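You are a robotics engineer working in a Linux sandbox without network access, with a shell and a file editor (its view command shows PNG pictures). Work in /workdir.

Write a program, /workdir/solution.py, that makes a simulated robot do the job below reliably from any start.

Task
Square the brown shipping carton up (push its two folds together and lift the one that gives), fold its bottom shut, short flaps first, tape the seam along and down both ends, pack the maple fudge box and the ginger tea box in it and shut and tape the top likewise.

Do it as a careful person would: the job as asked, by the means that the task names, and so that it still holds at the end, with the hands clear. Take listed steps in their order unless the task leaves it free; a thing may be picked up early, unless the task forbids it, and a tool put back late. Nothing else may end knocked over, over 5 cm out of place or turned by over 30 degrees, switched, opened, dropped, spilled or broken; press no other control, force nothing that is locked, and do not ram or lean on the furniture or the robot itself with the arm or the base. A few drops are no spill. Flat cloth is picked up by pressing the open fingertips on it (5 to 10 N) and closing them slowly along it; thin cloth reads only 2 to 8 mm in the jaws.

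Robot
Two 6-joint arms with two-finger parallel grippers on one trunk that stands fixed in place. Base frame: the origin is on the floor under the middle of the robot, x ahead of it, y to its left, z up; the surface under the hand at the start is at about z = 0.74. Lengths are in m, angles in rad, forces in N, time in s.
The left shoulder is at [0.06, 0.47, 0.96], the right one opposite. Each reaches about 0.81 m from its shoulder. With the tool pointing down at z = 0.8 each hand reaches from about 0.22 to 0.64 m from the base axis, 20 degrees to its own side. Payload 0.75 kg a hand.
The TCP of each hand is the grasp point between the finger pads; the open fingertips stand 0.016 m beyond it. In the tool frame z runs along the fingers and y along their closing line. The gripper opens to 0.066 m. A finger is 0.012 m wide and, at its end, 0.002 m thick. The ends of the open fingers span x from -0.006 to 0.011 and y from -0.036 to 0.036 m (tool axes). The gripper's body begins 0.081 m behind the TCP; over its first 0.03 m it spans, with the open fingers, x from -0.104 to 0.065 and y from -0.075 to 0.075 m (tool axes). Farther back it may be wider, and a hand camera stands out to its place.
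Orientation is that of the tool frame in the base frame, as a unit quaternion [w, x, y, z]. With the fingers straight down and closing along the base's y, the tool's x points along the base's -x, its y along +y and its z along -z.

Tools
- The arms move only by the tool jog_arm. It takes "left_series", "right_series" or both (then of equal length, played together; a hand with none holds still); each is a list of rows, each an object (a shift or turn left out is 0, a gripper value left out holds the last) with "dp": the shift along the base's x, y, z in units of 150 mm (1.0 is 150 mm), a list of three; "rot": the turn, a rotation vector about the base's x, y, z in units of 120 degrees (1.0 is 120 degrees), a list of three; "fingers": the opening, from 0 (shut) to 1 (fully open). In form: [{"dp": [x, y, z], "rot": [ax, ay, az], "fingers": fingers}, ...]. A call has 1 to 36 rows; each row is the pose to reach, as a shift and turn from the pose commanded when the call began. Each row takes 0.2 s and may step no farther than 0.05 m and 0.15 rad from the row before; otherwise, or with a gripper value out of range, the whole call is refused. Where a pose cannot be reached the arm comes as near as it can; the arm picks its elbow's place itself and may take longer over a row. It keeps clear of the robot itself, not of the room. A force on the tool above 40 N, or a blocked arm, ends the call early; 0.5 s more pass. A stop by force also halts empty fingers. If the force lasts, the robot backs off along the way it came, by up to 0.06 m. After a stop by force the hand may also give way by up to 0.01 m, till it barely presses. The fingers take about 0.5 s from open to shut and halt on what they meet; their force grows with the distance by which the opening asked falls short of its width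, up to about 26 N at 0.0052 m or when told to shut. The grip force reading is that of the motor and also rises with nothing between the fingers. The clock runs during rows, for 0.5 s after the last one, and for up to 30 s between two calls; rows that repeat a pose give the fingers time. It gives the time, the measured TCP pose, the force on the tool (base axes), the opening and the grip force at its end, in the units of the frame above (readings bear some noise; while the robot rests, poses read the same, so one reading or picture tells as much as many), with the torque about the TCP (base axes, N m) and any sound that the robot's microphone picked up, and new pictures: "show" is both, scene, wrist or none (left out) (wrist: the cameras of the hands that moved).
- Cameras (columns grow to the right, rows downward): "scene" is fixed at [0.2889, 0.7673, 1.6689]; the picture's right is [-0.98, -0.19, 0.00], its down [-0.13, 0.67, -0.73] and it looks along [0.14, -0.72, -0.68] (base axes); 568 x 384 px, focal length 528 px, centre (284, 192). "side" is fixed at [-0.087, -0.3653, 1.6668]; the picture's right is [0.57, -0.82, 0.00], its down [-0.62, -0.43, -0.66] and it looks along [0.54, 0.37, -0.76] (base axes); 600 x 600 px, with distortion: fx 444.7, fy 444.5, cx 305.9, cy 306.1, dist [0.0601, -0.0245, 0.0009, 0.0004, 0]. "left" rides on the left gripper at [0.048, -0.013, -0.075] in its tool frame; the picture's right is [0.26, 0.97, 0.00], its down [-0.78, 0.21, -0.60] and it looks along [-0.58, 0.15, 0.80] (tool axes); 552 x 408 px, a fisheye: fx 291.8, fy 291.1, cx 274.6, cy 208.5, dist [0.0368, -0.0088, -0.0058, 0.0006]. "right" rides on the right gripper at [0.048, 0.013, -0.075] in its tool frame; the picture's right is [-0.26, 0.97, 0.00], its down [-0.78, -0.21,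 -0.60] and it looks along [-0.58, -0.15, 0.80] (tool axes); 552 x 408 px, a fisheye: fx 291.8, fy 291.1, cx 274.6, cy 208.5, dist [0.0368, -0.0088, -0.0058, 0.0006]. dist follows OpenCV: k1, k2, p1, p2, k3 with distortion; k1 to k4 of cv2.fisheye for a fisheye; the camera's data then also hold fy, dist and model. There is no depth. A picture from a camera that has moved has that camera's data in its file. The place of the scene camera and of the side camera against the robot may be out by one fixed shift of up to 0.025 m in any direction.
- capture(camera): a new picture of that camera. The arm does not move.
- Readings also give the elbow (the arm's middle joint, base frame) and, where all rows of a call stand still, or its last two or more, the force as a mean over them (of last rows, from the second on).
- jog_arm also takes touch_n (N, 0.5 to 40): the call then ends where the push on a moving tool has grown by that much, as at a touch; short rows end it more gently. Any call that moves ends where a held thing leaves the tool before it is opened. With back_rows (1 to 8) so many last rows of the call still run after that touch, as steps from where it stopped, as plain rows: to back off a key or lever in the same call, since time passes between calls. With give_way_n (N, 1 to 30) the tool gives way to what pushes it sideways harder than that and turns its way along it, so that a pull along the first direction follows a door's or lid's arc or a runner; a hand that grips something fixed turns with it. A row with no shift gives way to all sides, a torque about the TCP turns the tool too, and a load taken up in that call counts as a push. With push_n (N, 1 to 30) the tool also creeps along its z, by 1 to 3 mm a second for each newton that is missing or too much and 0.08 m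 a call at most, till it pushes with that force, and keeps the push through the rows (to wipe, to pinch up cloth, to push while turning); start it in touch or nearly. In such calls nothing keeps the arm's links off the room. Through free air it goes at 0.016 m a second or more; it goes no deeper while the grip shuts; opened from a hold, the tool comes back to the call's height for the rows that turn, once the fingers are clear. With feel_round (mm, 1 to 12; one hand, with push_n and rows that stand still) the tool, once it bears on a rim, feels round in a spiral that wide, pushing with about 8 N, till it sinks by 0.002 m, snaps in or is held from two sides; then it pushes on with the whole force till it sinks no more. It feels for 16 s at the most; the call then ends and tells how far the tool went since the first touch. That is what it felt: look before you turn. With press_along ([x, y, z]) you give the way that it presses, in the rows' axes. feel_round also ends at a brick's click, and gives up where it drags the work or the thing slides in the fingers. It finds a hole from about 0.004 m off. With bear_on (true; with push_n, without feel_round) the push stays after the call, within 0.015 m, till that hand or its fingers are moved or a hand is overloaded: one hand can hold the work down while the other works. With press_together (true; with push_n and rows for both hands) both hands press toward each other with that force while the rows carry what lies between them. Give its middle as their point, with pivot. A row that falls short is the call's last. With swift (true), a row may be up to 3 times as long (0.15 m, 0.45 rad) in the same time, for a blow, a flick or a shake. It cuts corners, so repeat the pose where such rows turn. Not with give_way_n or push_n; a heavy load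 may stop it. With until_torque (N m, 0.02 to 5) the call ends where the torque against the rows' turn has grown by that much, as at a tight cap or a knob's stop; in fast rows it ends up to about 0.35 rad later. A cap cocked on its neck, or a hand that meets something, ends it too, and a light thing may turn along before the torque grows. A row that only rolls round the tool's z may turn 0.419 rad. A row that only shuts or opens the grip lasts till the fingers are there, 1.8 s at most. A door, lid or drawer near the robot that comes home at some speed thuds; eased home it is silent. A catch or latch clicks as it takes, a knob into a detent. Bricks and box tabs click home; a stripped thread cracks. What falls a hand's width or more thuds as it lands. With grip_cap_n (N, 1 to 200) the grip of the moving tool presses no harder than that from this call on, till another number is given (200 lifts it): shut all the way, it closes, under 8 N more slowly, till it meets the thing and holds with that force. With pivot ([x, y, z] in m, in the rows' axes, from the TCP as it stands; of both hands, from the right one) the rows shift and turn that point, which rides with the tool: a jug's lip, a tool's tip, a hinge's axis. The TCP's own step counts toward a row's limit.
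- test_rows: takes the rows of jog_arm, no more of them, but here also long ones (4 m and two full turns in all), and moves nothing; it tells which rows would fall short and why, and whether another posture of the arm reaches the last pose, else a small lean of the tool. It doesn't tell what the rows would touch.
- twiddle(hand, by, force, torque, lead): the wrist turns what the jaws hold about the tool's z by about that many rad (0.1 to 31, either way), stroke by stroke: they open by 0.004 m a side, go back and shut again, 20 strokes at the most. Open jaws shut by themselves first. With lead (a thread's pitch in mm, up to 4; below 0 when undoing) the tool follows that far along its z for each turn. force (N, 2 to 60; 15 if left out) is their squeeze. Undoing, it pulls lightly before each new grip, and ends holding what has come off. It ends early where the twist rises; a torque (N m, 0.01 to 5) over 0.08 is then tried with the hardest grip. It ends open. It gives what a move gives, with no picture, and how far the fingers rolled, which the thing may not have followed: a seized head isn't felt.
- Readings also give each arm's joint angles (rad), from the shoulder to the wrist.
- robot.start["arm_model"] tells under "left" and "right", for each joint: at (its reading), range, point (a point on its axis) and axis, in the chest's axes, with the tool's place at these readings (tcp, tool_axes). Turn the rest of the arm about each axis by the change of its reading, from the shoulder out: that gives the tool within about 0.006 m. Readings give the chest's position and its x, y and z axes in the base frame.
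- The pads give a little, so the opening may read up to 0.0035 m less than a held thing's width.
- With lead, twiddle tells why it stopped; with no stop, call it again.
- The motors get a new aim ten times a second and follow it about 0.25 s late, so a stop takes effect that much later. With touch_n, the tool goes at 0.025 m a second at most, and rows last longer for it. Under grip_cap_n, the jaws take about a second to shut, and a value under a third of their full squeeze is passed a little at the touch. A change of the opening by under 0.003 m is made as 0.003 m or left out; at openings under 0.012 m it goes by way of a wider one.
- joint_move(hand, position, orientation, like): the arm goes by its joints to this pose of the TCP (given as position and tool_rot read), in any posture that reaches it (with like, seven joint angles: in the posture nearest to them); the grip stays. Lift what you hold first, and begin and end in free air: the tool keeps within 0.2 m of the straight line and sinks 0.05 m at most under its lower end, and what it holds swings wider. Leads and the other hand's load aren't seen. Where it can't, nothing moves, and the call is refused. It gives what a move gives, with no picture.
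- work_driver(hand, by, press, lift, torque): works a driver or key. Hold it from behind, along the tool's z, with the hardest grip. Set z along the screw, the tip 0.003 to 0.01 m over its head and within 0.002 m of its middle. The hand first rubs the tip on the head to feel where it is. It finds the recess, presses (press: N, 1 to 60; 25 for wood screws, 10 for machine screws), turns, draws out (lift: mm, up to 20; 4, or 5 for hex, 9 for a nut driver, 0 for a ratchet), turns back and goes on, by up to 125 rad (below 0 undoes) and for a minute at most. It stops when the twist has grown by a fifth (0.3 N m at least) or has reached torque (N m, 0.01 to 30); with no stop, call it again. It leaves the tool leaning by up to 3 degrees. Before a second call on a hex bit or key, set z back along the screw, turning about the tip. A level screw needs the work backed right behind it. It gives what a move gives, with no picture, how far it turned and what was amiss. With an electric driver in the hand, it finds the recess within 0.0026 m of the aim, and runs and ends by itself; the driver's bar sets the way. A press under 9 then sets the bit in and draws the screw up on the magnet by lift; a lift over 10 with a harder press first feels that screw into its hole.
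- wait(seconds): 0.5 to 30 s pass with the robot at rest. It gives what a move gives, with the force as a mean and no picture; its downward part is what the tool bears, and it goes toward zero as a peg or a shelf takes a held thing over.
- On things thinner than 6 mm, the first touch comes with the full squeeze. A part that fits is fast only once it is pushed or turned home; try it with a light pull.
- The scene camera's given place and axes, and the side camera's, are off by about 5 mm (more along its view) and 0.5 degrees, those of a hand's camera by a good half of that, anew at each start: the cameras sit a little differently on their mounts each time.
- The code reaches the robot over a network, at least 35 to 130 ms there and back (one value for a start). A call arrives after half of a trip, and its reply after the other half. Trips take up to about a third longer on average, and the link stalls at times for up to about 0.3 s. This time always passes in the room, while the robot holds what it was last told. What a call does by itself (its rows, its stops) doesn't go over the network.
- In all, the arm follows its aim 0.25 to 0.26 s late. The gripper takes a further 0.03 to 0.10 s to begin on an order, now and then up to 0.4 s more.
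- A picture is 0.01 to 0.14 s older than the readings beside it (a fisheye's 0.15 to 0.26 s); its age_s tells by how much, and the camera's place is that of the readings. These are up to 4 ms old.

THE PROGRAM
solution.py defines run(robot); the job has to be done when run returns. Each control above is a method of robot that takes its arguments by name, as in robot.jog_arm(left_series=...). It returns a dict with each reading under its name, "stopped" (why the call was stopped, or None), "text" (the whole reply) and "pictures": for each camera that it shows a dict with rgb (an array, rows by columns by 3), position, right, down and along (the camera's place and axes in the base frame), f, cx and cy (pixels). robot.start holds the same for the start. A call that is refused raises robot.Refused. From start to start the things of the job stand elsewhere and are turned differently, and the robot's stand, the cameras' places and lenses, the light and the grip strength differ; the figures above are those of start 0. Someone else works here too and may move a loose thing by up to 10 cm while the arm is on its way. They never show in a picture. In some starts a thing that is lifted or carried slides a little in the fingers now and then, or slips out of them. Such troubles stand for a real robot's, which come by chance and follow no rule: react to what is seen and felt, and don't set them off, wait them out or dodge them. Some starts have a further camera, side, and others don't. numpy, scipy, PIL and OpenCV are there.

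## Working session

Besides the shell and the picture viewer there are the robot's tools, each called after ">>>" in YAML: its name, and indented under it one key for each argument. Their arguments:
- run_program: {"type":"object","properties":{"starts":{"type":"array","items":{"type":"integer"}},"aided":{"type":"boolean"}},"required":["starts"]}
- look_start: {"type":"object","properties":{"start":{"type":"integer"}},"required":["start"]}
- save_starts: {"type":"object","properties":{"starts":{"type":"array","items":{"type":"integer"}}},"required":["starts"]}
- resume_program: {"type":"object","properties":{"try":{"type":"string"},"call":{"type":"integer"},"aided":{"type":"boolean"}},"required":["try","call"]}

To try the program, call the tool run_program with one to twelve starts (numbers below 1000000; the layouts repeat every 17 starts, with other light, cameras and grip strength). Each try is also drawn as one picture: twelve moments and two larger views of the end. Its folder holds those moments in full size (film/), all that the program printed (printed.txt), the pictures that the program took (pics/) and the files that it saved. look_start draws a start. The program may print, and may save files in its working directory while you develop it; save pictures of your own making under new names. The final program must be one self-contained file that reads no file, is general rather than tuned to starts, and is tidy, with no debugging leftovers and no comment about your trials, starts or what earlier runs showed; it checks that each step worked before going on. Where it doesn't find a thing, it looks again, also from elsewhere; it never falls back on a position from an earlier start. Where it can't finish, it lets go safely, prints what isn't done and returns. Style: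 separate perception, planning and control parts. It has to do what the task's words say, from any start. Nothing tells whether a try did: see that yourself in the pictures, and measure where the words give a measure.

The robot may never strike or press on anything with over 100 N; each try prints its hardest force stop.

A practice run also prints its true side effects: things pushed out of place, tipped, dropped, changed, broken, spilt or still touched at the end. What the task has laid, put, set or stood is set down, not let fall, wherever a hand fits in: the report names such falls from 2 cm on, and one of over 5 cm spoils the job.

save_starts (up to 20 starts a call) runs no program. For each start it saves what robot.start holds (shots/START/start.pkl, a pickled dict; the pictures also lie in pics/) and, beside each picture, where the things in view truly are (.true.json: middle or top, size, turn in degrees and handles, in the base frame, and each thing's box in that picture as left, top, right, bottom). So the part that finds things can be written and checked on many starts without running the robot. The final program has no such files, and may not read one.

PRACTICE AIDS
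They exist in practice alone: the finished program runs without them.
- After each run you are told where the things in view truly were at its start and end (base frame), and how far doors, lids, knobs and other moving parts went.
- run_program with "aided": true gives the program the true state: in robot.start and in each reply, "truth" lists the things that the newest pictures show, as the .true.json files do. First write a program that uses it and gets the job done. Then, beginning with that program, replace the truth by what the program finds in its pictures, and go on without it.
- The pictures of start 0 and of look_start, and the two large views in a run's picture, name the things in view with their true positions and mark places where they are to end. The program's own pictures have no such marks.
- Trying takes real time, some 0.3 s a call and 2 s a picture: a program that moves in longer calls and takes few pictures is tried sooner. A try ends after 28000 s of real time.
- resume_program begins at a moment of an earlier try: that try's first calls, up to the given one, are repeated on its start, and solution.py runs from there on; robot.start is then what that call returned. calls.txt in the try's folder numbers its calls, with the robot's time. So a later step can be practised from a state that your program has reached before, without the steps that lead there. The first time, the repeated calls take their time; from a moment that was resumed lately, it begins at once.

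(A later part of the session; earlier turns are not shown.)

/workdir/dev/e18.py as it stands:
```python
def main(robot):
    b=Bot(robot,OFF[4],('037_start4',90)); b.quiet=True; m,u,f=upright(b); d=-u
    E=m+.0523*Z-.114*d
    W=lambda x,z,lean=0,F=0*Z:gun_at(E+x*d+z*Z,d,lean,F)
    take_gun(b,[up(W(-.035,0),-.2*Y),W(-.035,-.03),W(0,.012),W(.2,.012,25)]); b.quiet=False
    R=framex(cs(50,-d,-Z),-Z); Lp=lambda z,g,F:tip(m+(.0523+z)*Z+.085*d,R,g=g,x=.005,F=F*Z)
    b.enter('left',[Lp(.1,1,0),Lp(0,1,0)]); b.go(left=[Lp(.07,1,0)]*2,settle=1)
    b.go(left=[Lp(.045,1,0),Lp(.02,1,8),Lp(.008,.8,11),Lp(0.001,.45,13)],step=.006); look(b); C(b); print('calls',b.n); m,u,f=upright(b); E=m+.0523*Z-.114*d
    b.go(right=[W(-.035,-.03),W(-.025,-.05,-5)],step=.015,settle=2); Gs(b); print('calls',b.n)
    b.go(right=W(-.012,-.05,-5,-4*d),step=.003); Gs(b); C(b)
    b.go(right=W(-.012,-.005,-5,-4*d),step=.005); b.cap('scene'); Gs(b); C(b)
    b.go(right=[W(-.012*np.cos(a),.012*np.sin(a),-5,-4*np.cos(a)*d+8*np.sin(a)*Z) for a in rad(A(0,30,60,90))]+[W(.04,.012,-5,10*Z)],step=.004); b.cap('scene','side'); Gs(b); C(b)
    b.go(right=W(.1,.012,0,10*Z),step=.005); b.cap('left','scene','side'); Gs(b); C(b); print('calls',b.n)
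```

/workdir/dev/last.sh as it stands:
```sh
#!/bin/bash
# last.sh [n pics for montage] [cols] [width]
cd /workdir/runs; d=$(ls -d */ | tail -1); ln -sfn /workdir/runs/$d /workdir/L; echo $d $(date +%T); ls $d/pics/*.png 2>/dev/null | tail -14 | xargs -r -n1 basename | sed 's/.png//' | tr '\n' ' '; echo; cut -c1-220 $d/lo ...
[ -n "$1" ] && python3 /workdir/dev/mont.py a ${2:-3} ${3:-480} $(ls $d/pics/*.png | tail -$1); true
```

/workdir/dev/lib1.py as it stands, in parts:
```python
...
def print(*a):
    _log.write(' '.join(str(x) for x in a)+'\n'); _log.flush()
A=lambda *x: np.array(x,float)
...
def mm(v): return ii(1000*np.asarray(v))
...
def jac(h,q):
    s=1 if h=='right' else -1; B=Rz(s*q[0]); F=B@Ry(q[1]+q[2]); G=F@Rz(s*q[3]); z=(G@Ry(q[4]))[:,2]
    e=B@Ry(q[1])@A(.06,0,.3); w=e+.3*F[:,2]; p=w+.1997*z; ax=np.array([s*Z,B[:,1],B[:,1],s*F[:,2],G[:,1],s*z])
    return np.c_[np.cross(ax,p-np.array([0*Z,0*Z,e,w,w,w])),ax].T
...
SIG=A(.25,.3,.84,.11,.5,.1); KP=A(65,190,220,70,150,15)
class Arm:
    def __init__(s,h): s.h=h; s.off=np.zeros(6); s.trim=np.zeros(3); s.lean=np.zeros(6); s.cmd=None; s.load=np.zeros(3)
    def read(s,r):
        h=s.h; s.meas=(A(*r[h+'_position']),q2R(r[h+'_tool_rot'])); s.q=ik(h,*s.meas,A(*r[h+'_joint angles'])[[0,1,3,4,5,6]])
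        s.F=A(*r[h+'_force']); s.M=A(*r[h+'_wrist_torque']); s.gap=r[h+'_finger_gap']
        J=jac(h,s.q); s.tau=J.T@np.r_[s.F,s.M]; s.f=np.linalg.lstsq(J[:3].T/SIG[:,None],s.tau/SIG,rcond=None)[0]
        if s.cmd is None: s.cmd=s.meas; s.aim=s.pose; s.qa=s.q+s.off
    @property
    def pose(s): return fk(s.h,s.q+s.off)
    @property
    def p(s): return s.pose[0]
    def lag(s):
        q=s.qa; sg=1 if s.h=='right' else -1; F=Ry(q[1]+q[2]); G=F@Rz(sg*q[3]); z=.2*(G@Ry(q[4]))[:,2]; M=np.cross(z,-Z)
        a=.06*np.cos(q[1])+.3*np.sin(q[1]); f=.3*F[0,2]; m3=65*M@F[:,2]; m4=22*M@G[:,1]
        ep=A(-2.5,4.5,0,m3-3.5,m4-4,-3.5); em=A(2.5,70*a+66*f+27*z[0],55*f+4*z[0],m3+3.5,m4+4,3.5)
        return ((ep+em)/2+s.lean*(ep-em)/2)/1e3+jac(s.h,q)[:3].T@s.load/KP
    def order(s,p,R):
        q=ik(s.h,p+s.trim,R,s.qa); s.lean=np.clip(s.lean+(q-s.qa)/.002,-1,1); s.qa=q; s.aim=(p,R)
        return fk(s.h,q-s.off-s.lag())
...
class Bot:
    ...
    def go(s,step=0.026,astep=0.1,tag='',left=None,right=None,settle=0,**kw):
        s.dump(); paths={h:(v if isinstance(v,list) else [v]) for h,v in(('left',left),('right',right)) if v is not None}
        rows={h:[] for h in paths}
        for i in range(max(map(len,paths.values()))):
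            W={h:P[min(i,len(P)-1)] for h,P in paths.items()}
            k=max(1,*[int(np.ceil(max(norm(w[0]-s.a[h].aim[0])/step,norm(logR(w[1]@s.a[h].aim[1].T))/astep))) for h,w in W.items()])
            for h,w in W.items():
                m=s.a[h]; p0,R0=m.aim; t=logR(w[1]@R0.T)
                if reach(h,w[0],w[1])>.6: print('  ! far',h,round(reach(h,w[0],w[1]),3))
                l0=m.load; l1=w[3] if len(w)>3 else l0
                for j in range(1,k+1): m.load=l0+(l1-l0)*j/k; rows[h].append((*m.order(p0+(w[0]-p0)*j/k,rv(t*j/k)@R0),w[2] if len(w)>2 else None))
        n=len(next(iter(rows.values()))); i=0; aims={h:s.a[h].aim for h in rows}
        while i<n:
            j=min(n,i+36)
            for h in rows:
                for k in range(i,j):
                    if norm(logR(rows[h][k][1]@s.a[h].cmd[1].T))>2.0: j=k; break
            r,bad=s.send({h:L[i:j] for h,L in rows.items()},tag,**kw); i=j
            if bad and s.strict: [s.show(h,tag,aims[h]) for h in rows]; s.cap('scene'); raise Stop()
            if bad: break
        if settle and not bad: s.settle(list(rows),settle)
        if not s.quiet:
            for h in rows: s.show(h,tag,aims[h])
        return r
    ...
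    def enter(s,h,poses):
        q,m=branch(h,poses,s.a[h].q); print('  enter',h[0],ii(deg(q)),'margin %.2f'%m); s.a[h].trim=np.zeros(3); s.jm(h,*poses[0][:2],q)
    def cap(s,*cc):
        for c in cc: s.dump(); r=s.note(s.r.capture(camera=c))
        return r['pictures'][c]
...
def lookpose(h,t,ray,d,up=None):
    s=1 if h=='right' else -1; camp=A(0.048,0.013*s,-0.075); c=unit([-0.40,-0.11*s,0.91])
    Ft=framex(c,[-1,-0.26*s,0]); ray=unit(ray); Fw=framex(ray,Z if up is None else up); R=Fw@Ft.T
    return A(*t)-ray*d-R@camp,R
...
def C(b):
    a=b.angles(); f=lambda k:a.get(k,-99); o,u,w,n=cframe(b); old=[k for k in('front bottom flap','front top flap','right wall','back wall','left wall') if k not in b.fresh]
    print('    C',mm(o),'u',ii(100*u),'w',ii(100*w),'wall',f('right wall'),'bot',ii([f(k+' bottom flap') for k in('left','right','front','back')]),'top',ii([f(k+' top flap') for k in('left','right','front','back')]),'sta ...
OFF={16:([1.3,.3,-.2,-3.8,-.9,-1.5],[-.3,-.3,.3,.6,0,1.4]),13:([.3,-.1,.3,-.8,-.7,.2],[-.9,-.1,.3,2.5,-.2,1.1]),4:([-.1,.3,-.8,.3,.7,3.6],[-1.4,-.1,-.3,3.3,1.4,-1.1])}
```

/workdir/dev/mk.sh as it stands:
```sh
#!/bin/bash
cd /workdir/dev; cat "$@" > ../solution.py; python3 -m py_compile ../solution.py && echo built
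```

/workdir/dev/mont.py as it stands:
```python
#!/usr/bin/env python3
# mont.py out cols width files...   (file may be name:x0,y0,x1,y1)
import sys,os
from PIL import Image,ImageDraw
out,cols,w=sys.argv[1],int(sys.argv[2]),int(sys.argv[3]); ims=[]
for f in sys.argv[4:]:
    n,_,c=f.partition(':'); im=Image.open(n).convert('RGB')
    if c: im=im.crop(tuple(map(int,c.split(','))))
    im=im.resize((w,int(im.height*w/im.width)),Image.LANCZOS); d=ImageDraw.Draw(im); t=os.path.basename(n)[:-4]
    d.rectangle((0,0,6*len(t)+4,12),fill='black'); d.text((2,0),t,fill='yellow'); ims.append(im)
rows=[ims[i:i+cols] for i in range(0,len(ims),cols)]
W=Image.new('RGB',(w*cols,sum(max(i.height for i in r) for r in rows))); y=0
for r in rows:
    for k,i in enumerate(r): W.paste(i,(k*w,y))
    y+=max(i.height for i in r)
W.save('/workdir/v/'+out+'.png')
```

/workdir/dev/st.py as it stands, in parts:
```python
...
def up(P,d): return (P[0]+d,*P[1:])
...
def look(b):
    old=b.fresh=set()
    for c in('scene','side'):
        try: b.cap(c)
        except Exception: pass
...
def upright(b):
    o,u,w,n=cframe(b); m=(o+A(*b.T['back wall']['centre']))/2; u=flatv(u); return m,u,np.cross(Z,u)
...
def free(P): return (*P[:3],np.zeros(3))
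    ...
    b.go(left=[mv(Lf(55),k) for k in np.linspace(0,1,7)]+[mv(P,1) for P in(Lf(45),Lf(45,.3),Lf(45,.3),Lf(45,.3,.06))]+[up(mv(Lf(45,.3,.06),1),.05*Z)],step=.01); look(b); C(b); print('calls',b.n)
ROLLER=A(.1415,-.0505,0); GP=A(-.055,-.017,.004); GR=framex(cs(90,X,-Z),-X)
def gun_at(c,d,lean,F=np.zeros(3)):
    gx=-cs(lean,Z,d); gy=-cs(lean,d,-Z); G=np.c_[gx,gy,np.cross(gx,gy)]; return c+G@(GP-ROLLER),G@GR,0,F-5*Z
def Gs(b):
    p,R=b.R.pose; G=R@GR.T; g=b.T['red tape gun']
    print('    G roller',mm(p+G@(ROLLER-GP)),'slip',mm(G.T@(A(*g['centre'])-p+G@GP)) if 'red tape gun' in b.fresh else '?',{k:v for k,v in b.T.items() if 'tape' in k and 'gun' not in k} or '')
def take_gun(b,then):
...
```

View /workdir/v/a.png

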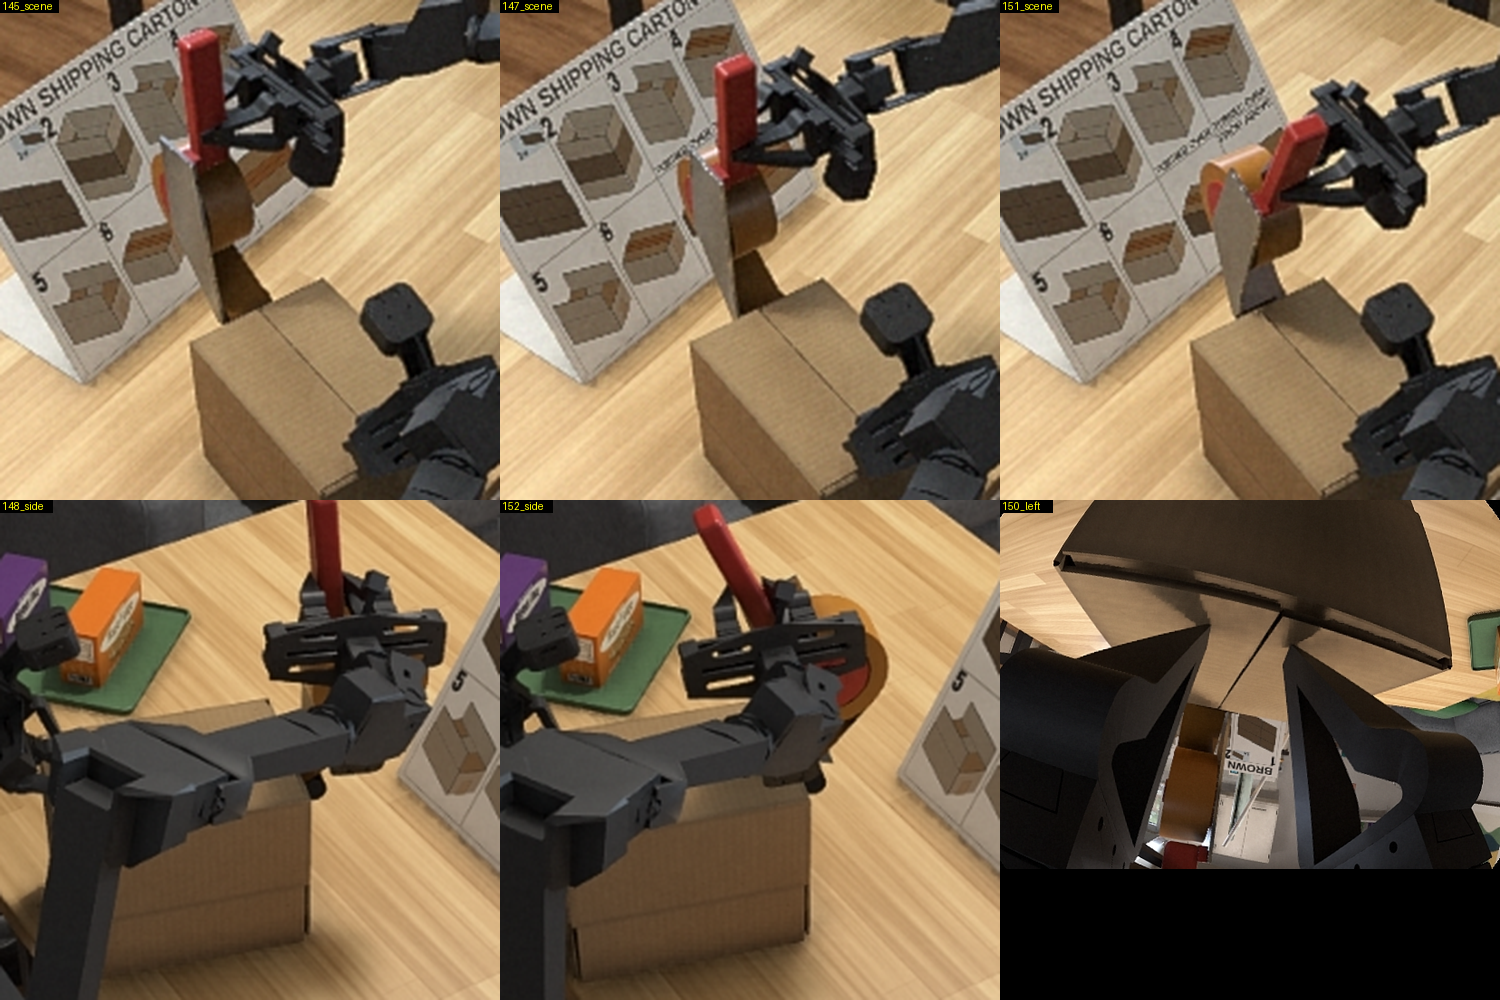

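```bash
cd /workdir/dev; python3 - <<'EOF'
s=open('lib1.py').read()
s=s.replace("jac(s.h,q)[:3].T@s.load/KP","jac(s.h,q).T@w6(s.load)/KP").replace("l0=m.load; l1=w[3] if len(w)>3 else l0","l0=w6(m.load); l1=w6(w[3]) if len(w)>3 else l0").replace("class Arm:","def w6(w): return np.r_[w,np.zeros(6-len(w))]\nclass Arm:")
open('lib1.py','w').write(s)
s=open('st.py').read()
s=s.replace("G@GR,0,F-5*Z","G@GR,0,np.r_[F-GW*Z,np.cross(G@(ROLLER-GP),F)+np.cross(G@(COM-GP),-GW*Z)]").replace("ROLLER=A(","GW=4.5; COM=A(.02,-.005,0); ROLLER=A(")
s=s.replace("    print('    G roller',mm(p+G@(ROLLER-GP)),","    J=jac('right',b.R.q); Jp=lambda r:J[:3]+np.cross(J[3:].T,G@(r-GP)).T; sg=A(.25,.8,.84,.15,.5,.04); F=np.linalg.lstsq(Jp(ROLLER).T/sg[:,None],(b.R.tau+GW*Jp(COM)[2])/sg,rcond=None)[0]\n    print('    G F',np.round(F,1),'t6 %.2f g%.1f'%(b.R.tau[5],1e3*b.R.gap),'roller',mm(p+G@(ROLLER-GP)),")
open('st.py','w').write(s)
EOF
cat > e19.py <<'EOF'
def main(robot):
    b=Bot(robot,OFF[4],('038_start4',111)); b.quiet=True; m,u,f=upright(b); d=-u; E=m+.0523*Z-.114*d; print(mm(E))
    W=lambda x,z,lean=0,F=0*Z:gun_at(E+x*d+z*Z,d,lean,F)
    b.go(right=W(-.012,.018,0,-1*d-3*Z),step=.004); Gs(b); b.cap('scene')
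    b.go(right=W(.015,.02,10,-2*d-1*Z),step=.004); Gs(b); b.cap('scene')
    b.go(right=W(.015,.012,15,-2*d+5*Z),step=.003); Gs(b); print('calls',b.n)
    b.go(right=W(.05,.012,15,-2*d+5*Z),step=.004); Gs(b); b.cap('scene')
    b.go(right=W(.09,.012,15,-2*d+5*Z),step=.004); b.cap('left','scene','side'); Gs(b); C(b); print('calls',b.n)
EOF
./mk.sh lib1.py st.py e19.py
```

```text
built
```

>>> resume_program:
  try: "038_start4"
  call: 111
  aided: true

```text
start 4: the program ran to its end; ended at 239 s after 11 calls; force stops 0; side effects: parcel tray was pushed out of place; parcel back bottom is still touched; parcel front bottom is still touched; parcel gun is still touched; picture: runs/039_start4/film.png
truly, at the start (base frame, m): brown shipping carton middle [0.447, -0.125, 0.742], turned -91.0 degrees; maple fudge box middle [0.535, 0.16, 0.78], turned -136.0 degrees; brown shipping carton inside top [0.403, -0.124, 0.818], turned -91.0 degrees; ginger tea box middle [0.454, 0.244, 0.779], turned -136.0 degrees; treat tray middle [0.492, 0.204, 0.745], turned -136.0 degrees; brown shipping carton back bottom flap middle [0.355, -0.273, 0.751], turned to 0.0 degrees (shut 90.0, open 0.0); brown shipping carton front bottom flap middle [0.359, -0.123, 0.742], turned to 0.0 degrees (shut 90.0, open 0.0); brown shipping carton left bottom flap middle [0.363, -0.088, 0.748], turned to 0.0 degrees (shut 90.0, open 0.0); brown shipping carton right bottom flap middle [0.358, -0.308, 0.744], turned to -0.0 degrees (shut 90.0, open 0.0); brown shipping carton back wall middle [0.444, -0.275, 0.751], turned to 178.0 degrees (shut 90.0, open 0.0); brown shipping carton left wall middle [0.448, -0.09, 0.748], turned to 2.0 degrees (shut 90.0, open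 0.0); brown shipping carton right wall middle [0.443, -0.311, 0.744], turned to 2.0 degrees (shut 90.0, open 0.0); brown shipping carton left top flap middle [0.533, -0.092, 0.748], turned to 0.0 degrees (shut 90.0, open 0.0); brown shipping carton back top flap middle [0.532, -0.277, 0.751], turned to 0.0 degrees (shut 90.0, open 0.0); brown shipping carton front top flap middle [0.536, -0.128, 0.742], turned to 0.0 degrees (shut 90.0, open 0.0); brown shipping carton right top flap middle [0.528, -0.312, 0.744], turned to -0.0 degrees (shut 90.0, open 0.0)
truly, at the end (base frame, m): brown shipping carton middle [0.365, -0.155, 0.866], turned -18.0 degrees; maple fudge box middle [0.527, 0.33, 0.78], turned -140.0 degrees; brown shipping carton inside top [0.389, -0.082, 0.911], turned -18.0 degrees; ginger tea box middle [0.452, 0.419, 0.779], turned -140.0 degrees; brown shipping carton left bottom flap middle [0.319, -0.06, 0.913], turned to 90.0 degrees (shut 90.0, open 0.0); brown shipping carton left wall middle [0.283, -0.048, 0.866], turned to 89.3 degrees (shut 90.0, open 0.0); red tape gun middle [0.418, -0.095, 1.08], turned -22.0 degrees; brown shipping carton front bottom flap middle [0.377, -0.119, 0.917], turned to 90.3 degrees (shut 90.0, open 0.0); brown shipping carton back bottom flap middle [0.402, -0.046, 0.917], turned to 90.3 degrees (shut 90.0, open 0.0); brown shipping carton back wall middle [0.413, -0.009, 0.866], turned to 90.7 degrees (shut 90.0, open 0.0); brown shipping carton left top flap middle [0.283, -0.048, 0.781], turned to -0.0 degrees (shut 90.0, open 0.0); brown shipping carton right bottom flap middle [0.46, -0.104, 0.913], turned to 90.0 degrees (shut 90.0, open 0.0); brown shipping carton front top flap middle [0.366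, -0.154, 0.778], turned to 1.5 degrees (shut 90.0, open 0.0); brown shipping carton back top flap middle [0.413, -0.01, 0.778], turned to 1.0 degrees (shut 90.0, open 0.0); brown shipping carton right wall middle [0.496, -0.116, 0.866], turned to 89.3 degrees (shut 90.0, open 0.0); brown shipping carton right top flap middle [0.496, -0.116, 0.782], turned to 0.0 degrees (shut 90.0, open 0.0)
truly, parts that move: brown shipping carton back bottom flap turns from 90 (shut) to 0 (open) degrees: 0 at the start, 0 to 90.3 on the way, 90.3 at the end; brown shipping carton front bottom flap turns from 90 (shut) to 0 (open) degrees: 0 at the start, 0 to 90.3 on the way, 90.3 at the end; brown shipping carton left bottom flap turns from 90 (shut) to 0 (open) degrees: 0 at the start, 0 to 90 on the way, 90 at the end; brown shipping carton right bottom flap turns from 90 (shut) to 0 (open) degrees: -0 at the start, -0 to 90 on the way, 90 at the end; brown shipping carton back wall turns from 90 (shut) to 0 (open) degrees: 178 at the start, 90.6 to 178 on the way, 90.7 at the end; brown shipping carton left wall turns from 90 (shut) to 0 (open) degrees: 2 at the start, 2 to 89.4 on the way, 89.3 at the end; brown shipping carton right wall turns from 90 (shut) to 0 (open) degrees: 2 at the start, 2 to 89.4 on the way, 89.3 at the end; brown shipping carton left top flap turns from 90 (shut) to 0 (open) degrees: 0 at the start, 0 to 0 on the way, -0 at the end
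```

```bash
/workdir/dev/last.sh; cd /workdir/L/pics; python3 /workdir/dev/mont.py a 3 420 $(for f in *scene.png; do echo $f:150,70,350,250; done) $(ls *side.png):170,190,400,400 *left.png
```

```text
039_start4/ 14:24:00
148_scene 150_scene 152_scene 155_scene 157_left 158_scene 159_side 
(498,-116,919)
    G F [ 0.1 -1.1  2.1] t6 0.06 g21.8 roller (504,-112,941) slip (-2,3,4) 
    G F [-0.4 -2.2  2. ] t6 0.09 g21.8 roller (472,-101,938) slip (-1,2,5) 
  !  heard: rip
    G F [-1.2 -2.8  9.4] t6 0.14 g21.8 roller (472,-101,929) slip (-2,2,6) 
calls 116
  !  heard: rip
    G F [ 0.7 -0.1  7.2] t6 -0.10 g21.8 roller (444,-95,929) slip (-2,1,6) 
  !  heard: rip, rip
    G F [ 0.8 -0.5  6.8] t6 -0.13 g21.8 roller (404,-83,929) slip (-2,2,6) 
    C (366,-155,866) u (95,-30,0) w (0,0,-100) wall 89.3 bot (90,90,90,90) top (0,0,2,1) 
calls 122
```

View /workdir/v/a.png

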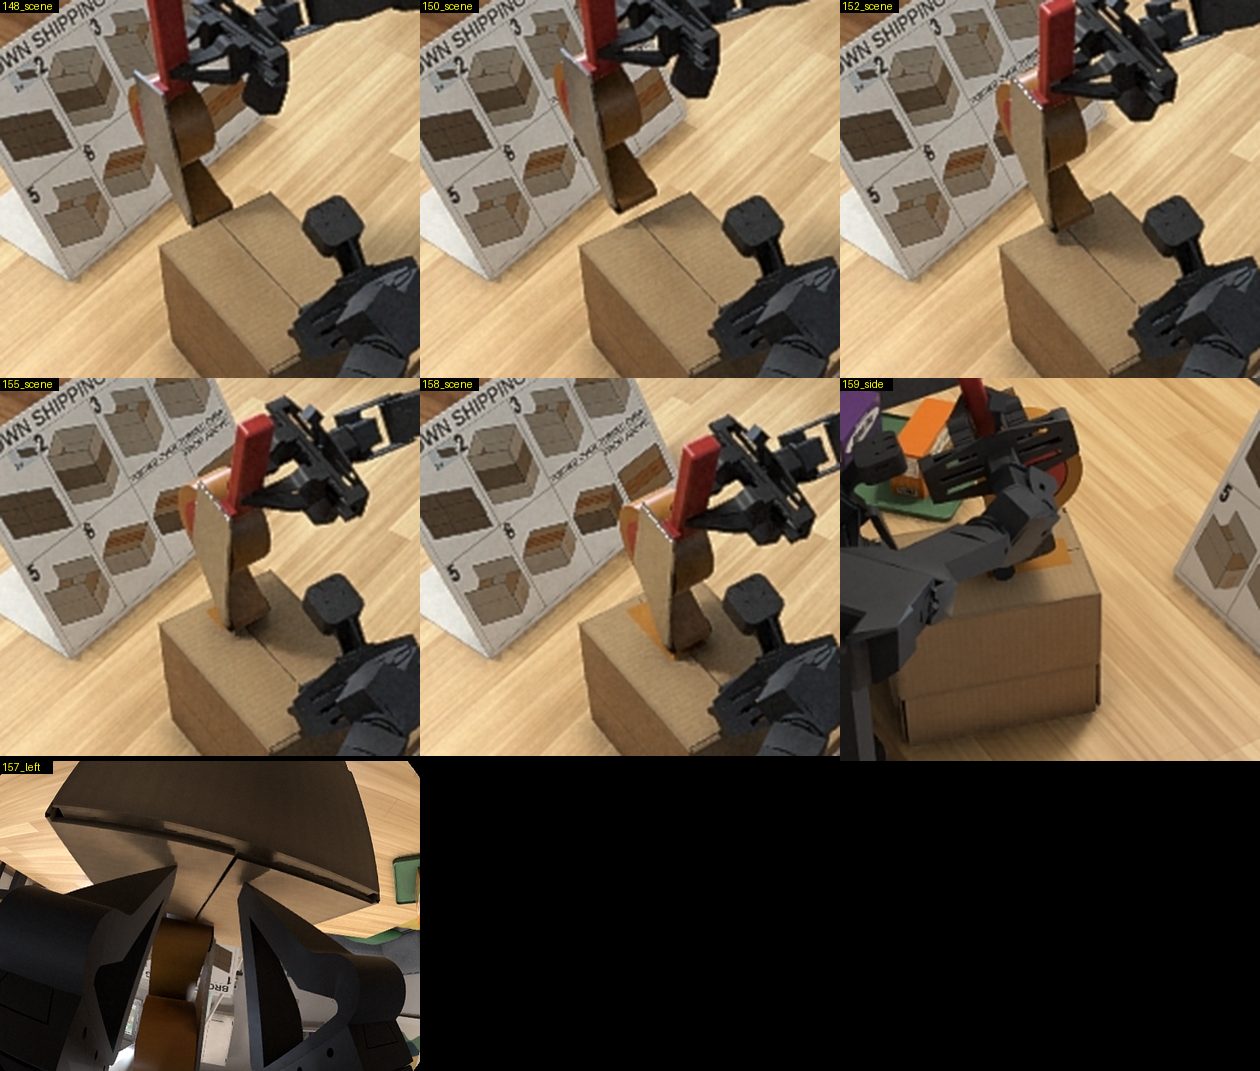

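```bash
cd /workdir/dev
cat > e19.py <<'EOF'
def main(robot):
    b=Bot(robot,OFF[4],('039_start4',122)); b.quiet=True; m,u,f=upright(b); d=-u; E=m+.0523*Z-.114*d; print(mm(E))
    W=lambda x,z,lean=0,F=0*Z:gun_at(E+x*d+z*Z,d,lean,F)
    P=free(b.L.aim+(1,)); b.go(left=[up(P,.02*Z),up(P,.04*Z+.2*f)],step=.015); look(b); C(b)
    b.enter('left',[lookpose('left',E+.22*d+.02*Z,-f-.25*Z+.15*d,.28,-Z)])
    b.go(right=W(.215,.012,15,5*Z),step=.006); Gs(b); b.cap('left'); C(b); print('calls',b.n)
    b.go(right=[W(.22,.014,15),W(.28,.014,15)],step=.005); Gs(b); b.cap('left'); C(b); print('calls',b.n)
    for a in(-20,-45,-65,-80):
        b.go(right=W(.28,.014,a),step=.015); Gs(b); b.cap('left'); C(b)
EOF
./mk.sh lib1.py st.py e19.py
```

```text
built
```

>>> resume_program:
  try: "039_start4"
  call: 122
  aided: true

```text
start 4: the program crashed; ended at 243 s after 4 calls; force stops 0; side effects: parcel tray was pushed out of place; parcel gun is still touched; picture: runs/040_start4/film.png
truly, at the start (base frame, m): brown shipping carton middle [0.447, -0.125, 0.742], turned -91.0 degrees; maple fudge box middle [0.535, 0.16, 0.78], turned -136.0 degrees; brown shipping carton inside top [0.403, -0.124, 0.818], turned -91.0 degrees; ginger tea box middle [0.454, 0.244, 0.779], turned -136.0 degrees; treat tray middle [0.492, 0.204, 0.745], turned -136.0 degrees; brown shipping carton back bottom flap middle [0.355, -0.273, 0.751], turned to 0.0 degrees (shut 90.0, open 0.0); brown shipping carton front bottom flap middle [0.359, -0.123, 0.742], turned to 0.0 degrees (shut 90.0, open 0.0); brown shipping carton left bottom flap middle [0.363, -0.088, 0.748], turned to 0.0 degrees (shut 90.0, open 0.0); brown shipping carton right bottom flap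 middle [0.358, -0.308, 0.744], turned to -0.0 degrees (shut 90.0, open 0.0); brown shipping carton back wall middle [0.444, -0.275, 0.751], turned to 178.0 degrees (shut 90.0, open 0.0); brown shipping carton left wall middle [0.448, -0.09, 0.748], turned to 2.0 degrees (shut 90.0, open 0.0); brown shipping carton right wall middle [0.443, -0.311, 0.744], turned to 2.0 degrees (shut 90.0, open 0.0); brown shipping carton left top flap middle [0.533, -0.092, 0.748], turned to 0.0 degrees (shut 90.0, open 0.0); brown shipping carton back top flap middle [0.532, -0.277, 0.751], turned to 0.0 degrees (shut 90.0, open 0.0); brown shipping carton front top flap middle [0.536, -0.128, 0.742], turned to 0.0 degrees (shut 90.0, open 0.0); brown shipping carton right top flap middle [0.528, -0.312, 0.744], turned to -0.0 degrees (shut 90.0, open 0.0)
truly, at the end (base frame, m): brown shipping carton middle [0.366, -0.153, 0.866], turned -18.0 degrees; maple fudge box middle [0.527, 0.33, 0.78], turned -140.0 degrees; brown shipping carton inside top [0.389, -0.079, 0.911], turned -18.0 degrees; ginger tea box middle [0.452, 0.419, 0.779], turned -140.0 degrees; red tape gun middle [0.417, -0.094, 1.08], turned -22.0 degrees; brown shipping carton back wall middle [0.414, -0.007, 0.866], turned to 90.7 degrees (shut 90.0, open 0.0); brown shipping carton back bottom flap middle [0.402, -0.043, 0.917], turned to 90.3 degrees (shut 90.0, open 0.0); brown shipping carton left bottom flap middle [0.32, -0.058, 0.913], turned to 90.0 degrees (shut 90.0, open 0.0); brown shipping carton front bottom flap middle [0.378, -0.116, 0.917], turned to 90.3 degrees (shut 90.0, open 0.0); brown shipping carton left wall middle [0.283, -0.046, 0.866], turned to 89.3 degrees (shut 90.0, open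 0.0); brown shipping carton right bottom flap middle [0.46, -0.101, 0.913], turned to 90.0 degrees (shut 90.0, open 0.0); brown shipping carton back top flap middle [0.413, -0.009, 0.778], turned to 3.1 degrees (shut 90.0, open 0.0); brown shipping carton left top flap middle [0.283, -0.046, 0.782], turned to -0.0 degrees (shut 90.0, open 0.0); brown shipping carton right wall middle [0.497, -0.113, 0.866], turned to 89.3 degrees (shut 90.0, open 0.0); brown shipping carton right top flap middle [0.497, -0.113, 0.782], turned to 0.0 degrees (shut 90.0, open 0.0); brown shipping carton front top flap middle [0.366, -0.153, 0.778], turned to -0.2 degrees (shut 90.0, open 0.0)
truly, parts that move: brown shipping carton back bottom flap turns from 90 (shut) to 0 (open) degrees: 0 at the start, 0 to 90.3 on the way, 90.3 at the end; brown shipping carton front bottom flap turns from 90 (shut) to 0 (open) degrees: 0 at the start, 0 to 90.3 on the way, 90.3 at the end; brown shipping carton left bottom flap turns from 90 (shut) to 0 (open) degrees: 0 at the start, 0 to 90 on the way, 90 at the end; brown shipping carton right bottom flap turns from 90 (shut) to 0 (open) degrees: -0 at the start, -0 to 90 on the way, 90 at the end; brown shipping carton back wall turns from 90 (shut) to 0 (open) degrees: 178 at the start, 90.7 to 178 on the way, 90.7 at the end; brown shipping carton left wall turns from 90 (shut) to 0 (open) degrees: 2 at the start, 2 to 89.3 on the way, 89.3 at the end; brown shipping carton right wall turns from 90 (shut) to 0 (open) degrees: 2 at the start, 2 to 89.3 on the way, 89.3 at the end; brown shipping carton left top flap turns from 90 (shut) to 0 (open) degrees: 0 at the start, 0 to 0 on the way, -0 at the end
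Traceback (most recent call last):
  File "solution.py", line 76, in run
    try: main(robot)
         ~~~~^^^^^^^
  File "solution.py", line 317, in main
    b.enter('left',[lookpose('left',E+.22*d+.02*Z,-f-.25*Z+.15*d,.28,-Z)])
    ~~~~~~~^^^^^^^^^^^^^^^^^^^^^^^^^^^^^^^^^^^^^^^^^^^^^^^^^^^^^^^^^^^^^^^
  File "solution.py", line 168, in enter
    q,m=branch(h,poses,s.a[h].q); print('  enter',h[0],ii(deg(q)),'margin %.2f'%m); s.a[h].trim=np.zeros(3); s.jm(h,*poses[0][:2],q)
                                                                                                             ~~~~^^^^^^^^^^^^^^^^^^^
  File "solution.py", line 165, in jm
    r=s.note(s.r.joint_move(hand=h,position=m.cmd[0].tolist(),orientation=R2q(m.cmd[1]),like=np.insert(c,2,0).tolist())); s.extra(r,'jm')
             ~~~~~~~~~~~~~~^^^^^^^^^^^^^^^^^^^^^^^^^^^^^^^^^^^^^^^^^^^^^^^^^^^^^^^^^^^^^^^^^^^^^^^^^^^^^^^^^^^^^^^^^^^^
  File "solution.py", line 82, in g
    def g(**kw): r=f(**kw); s.b.n+=1; return r
                   ~^^^^^^
Refused: it found no way there; nothing moved
```

```bash
/workdir/dev/last.sh 6 3 460
```

```text
040_start4/ 14:34:36
162_side 164_scene 165_side 
(498,-116,919)
    C (366,-153,866) u (95,-31,0) w (0,0,-100) wall 89.3 bot (90,90,90,90) top (0,0,0,3) 
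  enter l (24,38,100,96,99,28) margin 0.46
```

View /workdir/v/a.png

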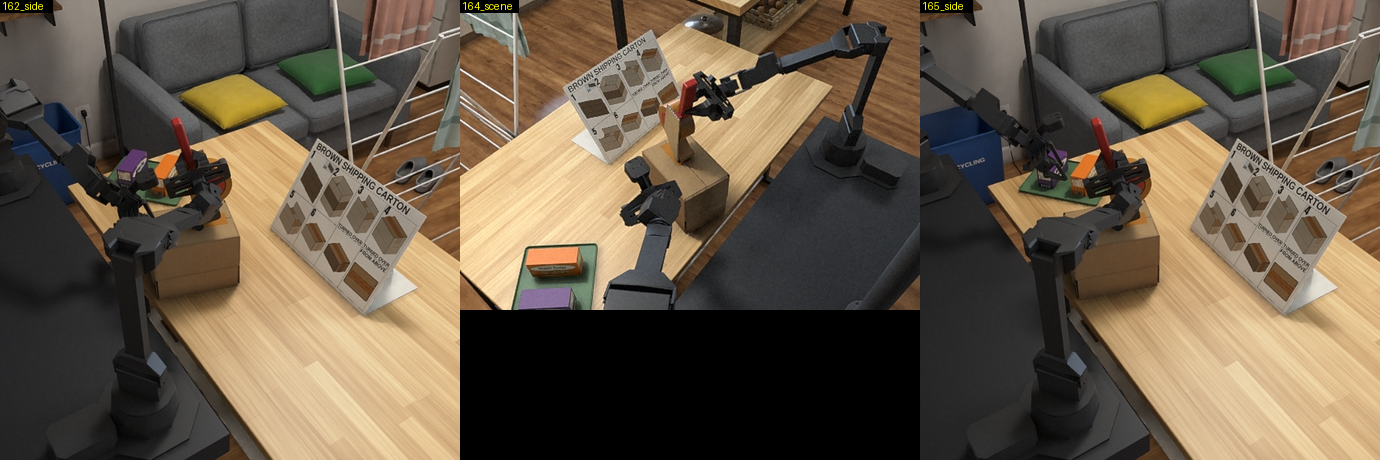

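```bash
cd /workdir && ls dev && wc -l dev/lib1.py dev/st.py dev/e18.py dev/e19.py
```

```text
camlib.py
e1.py
e10.py
e11.py
e12.py
e13.py
e14.py
e15.py
e16.py
e17.py
e18.py
e19.py
e2.py
e3.py
e4.py
e5.py
e6.py
e7.py
e8.py
e9.py
g1.py
g2.py
id1.py
id2.py
id3.pkl
id3.py
id4.py
id5.py
id6.py
k1.py
k2.py
k3.py
last.sh
lib0.py
lib1.py
mk.sh
mont.py
pl.py
st.py
t1.py
tops.py
  186 dev/lib1.py
  126 dev/st.py
   13 dev/e18.py
    9 dev/e19.py
  334 total
```

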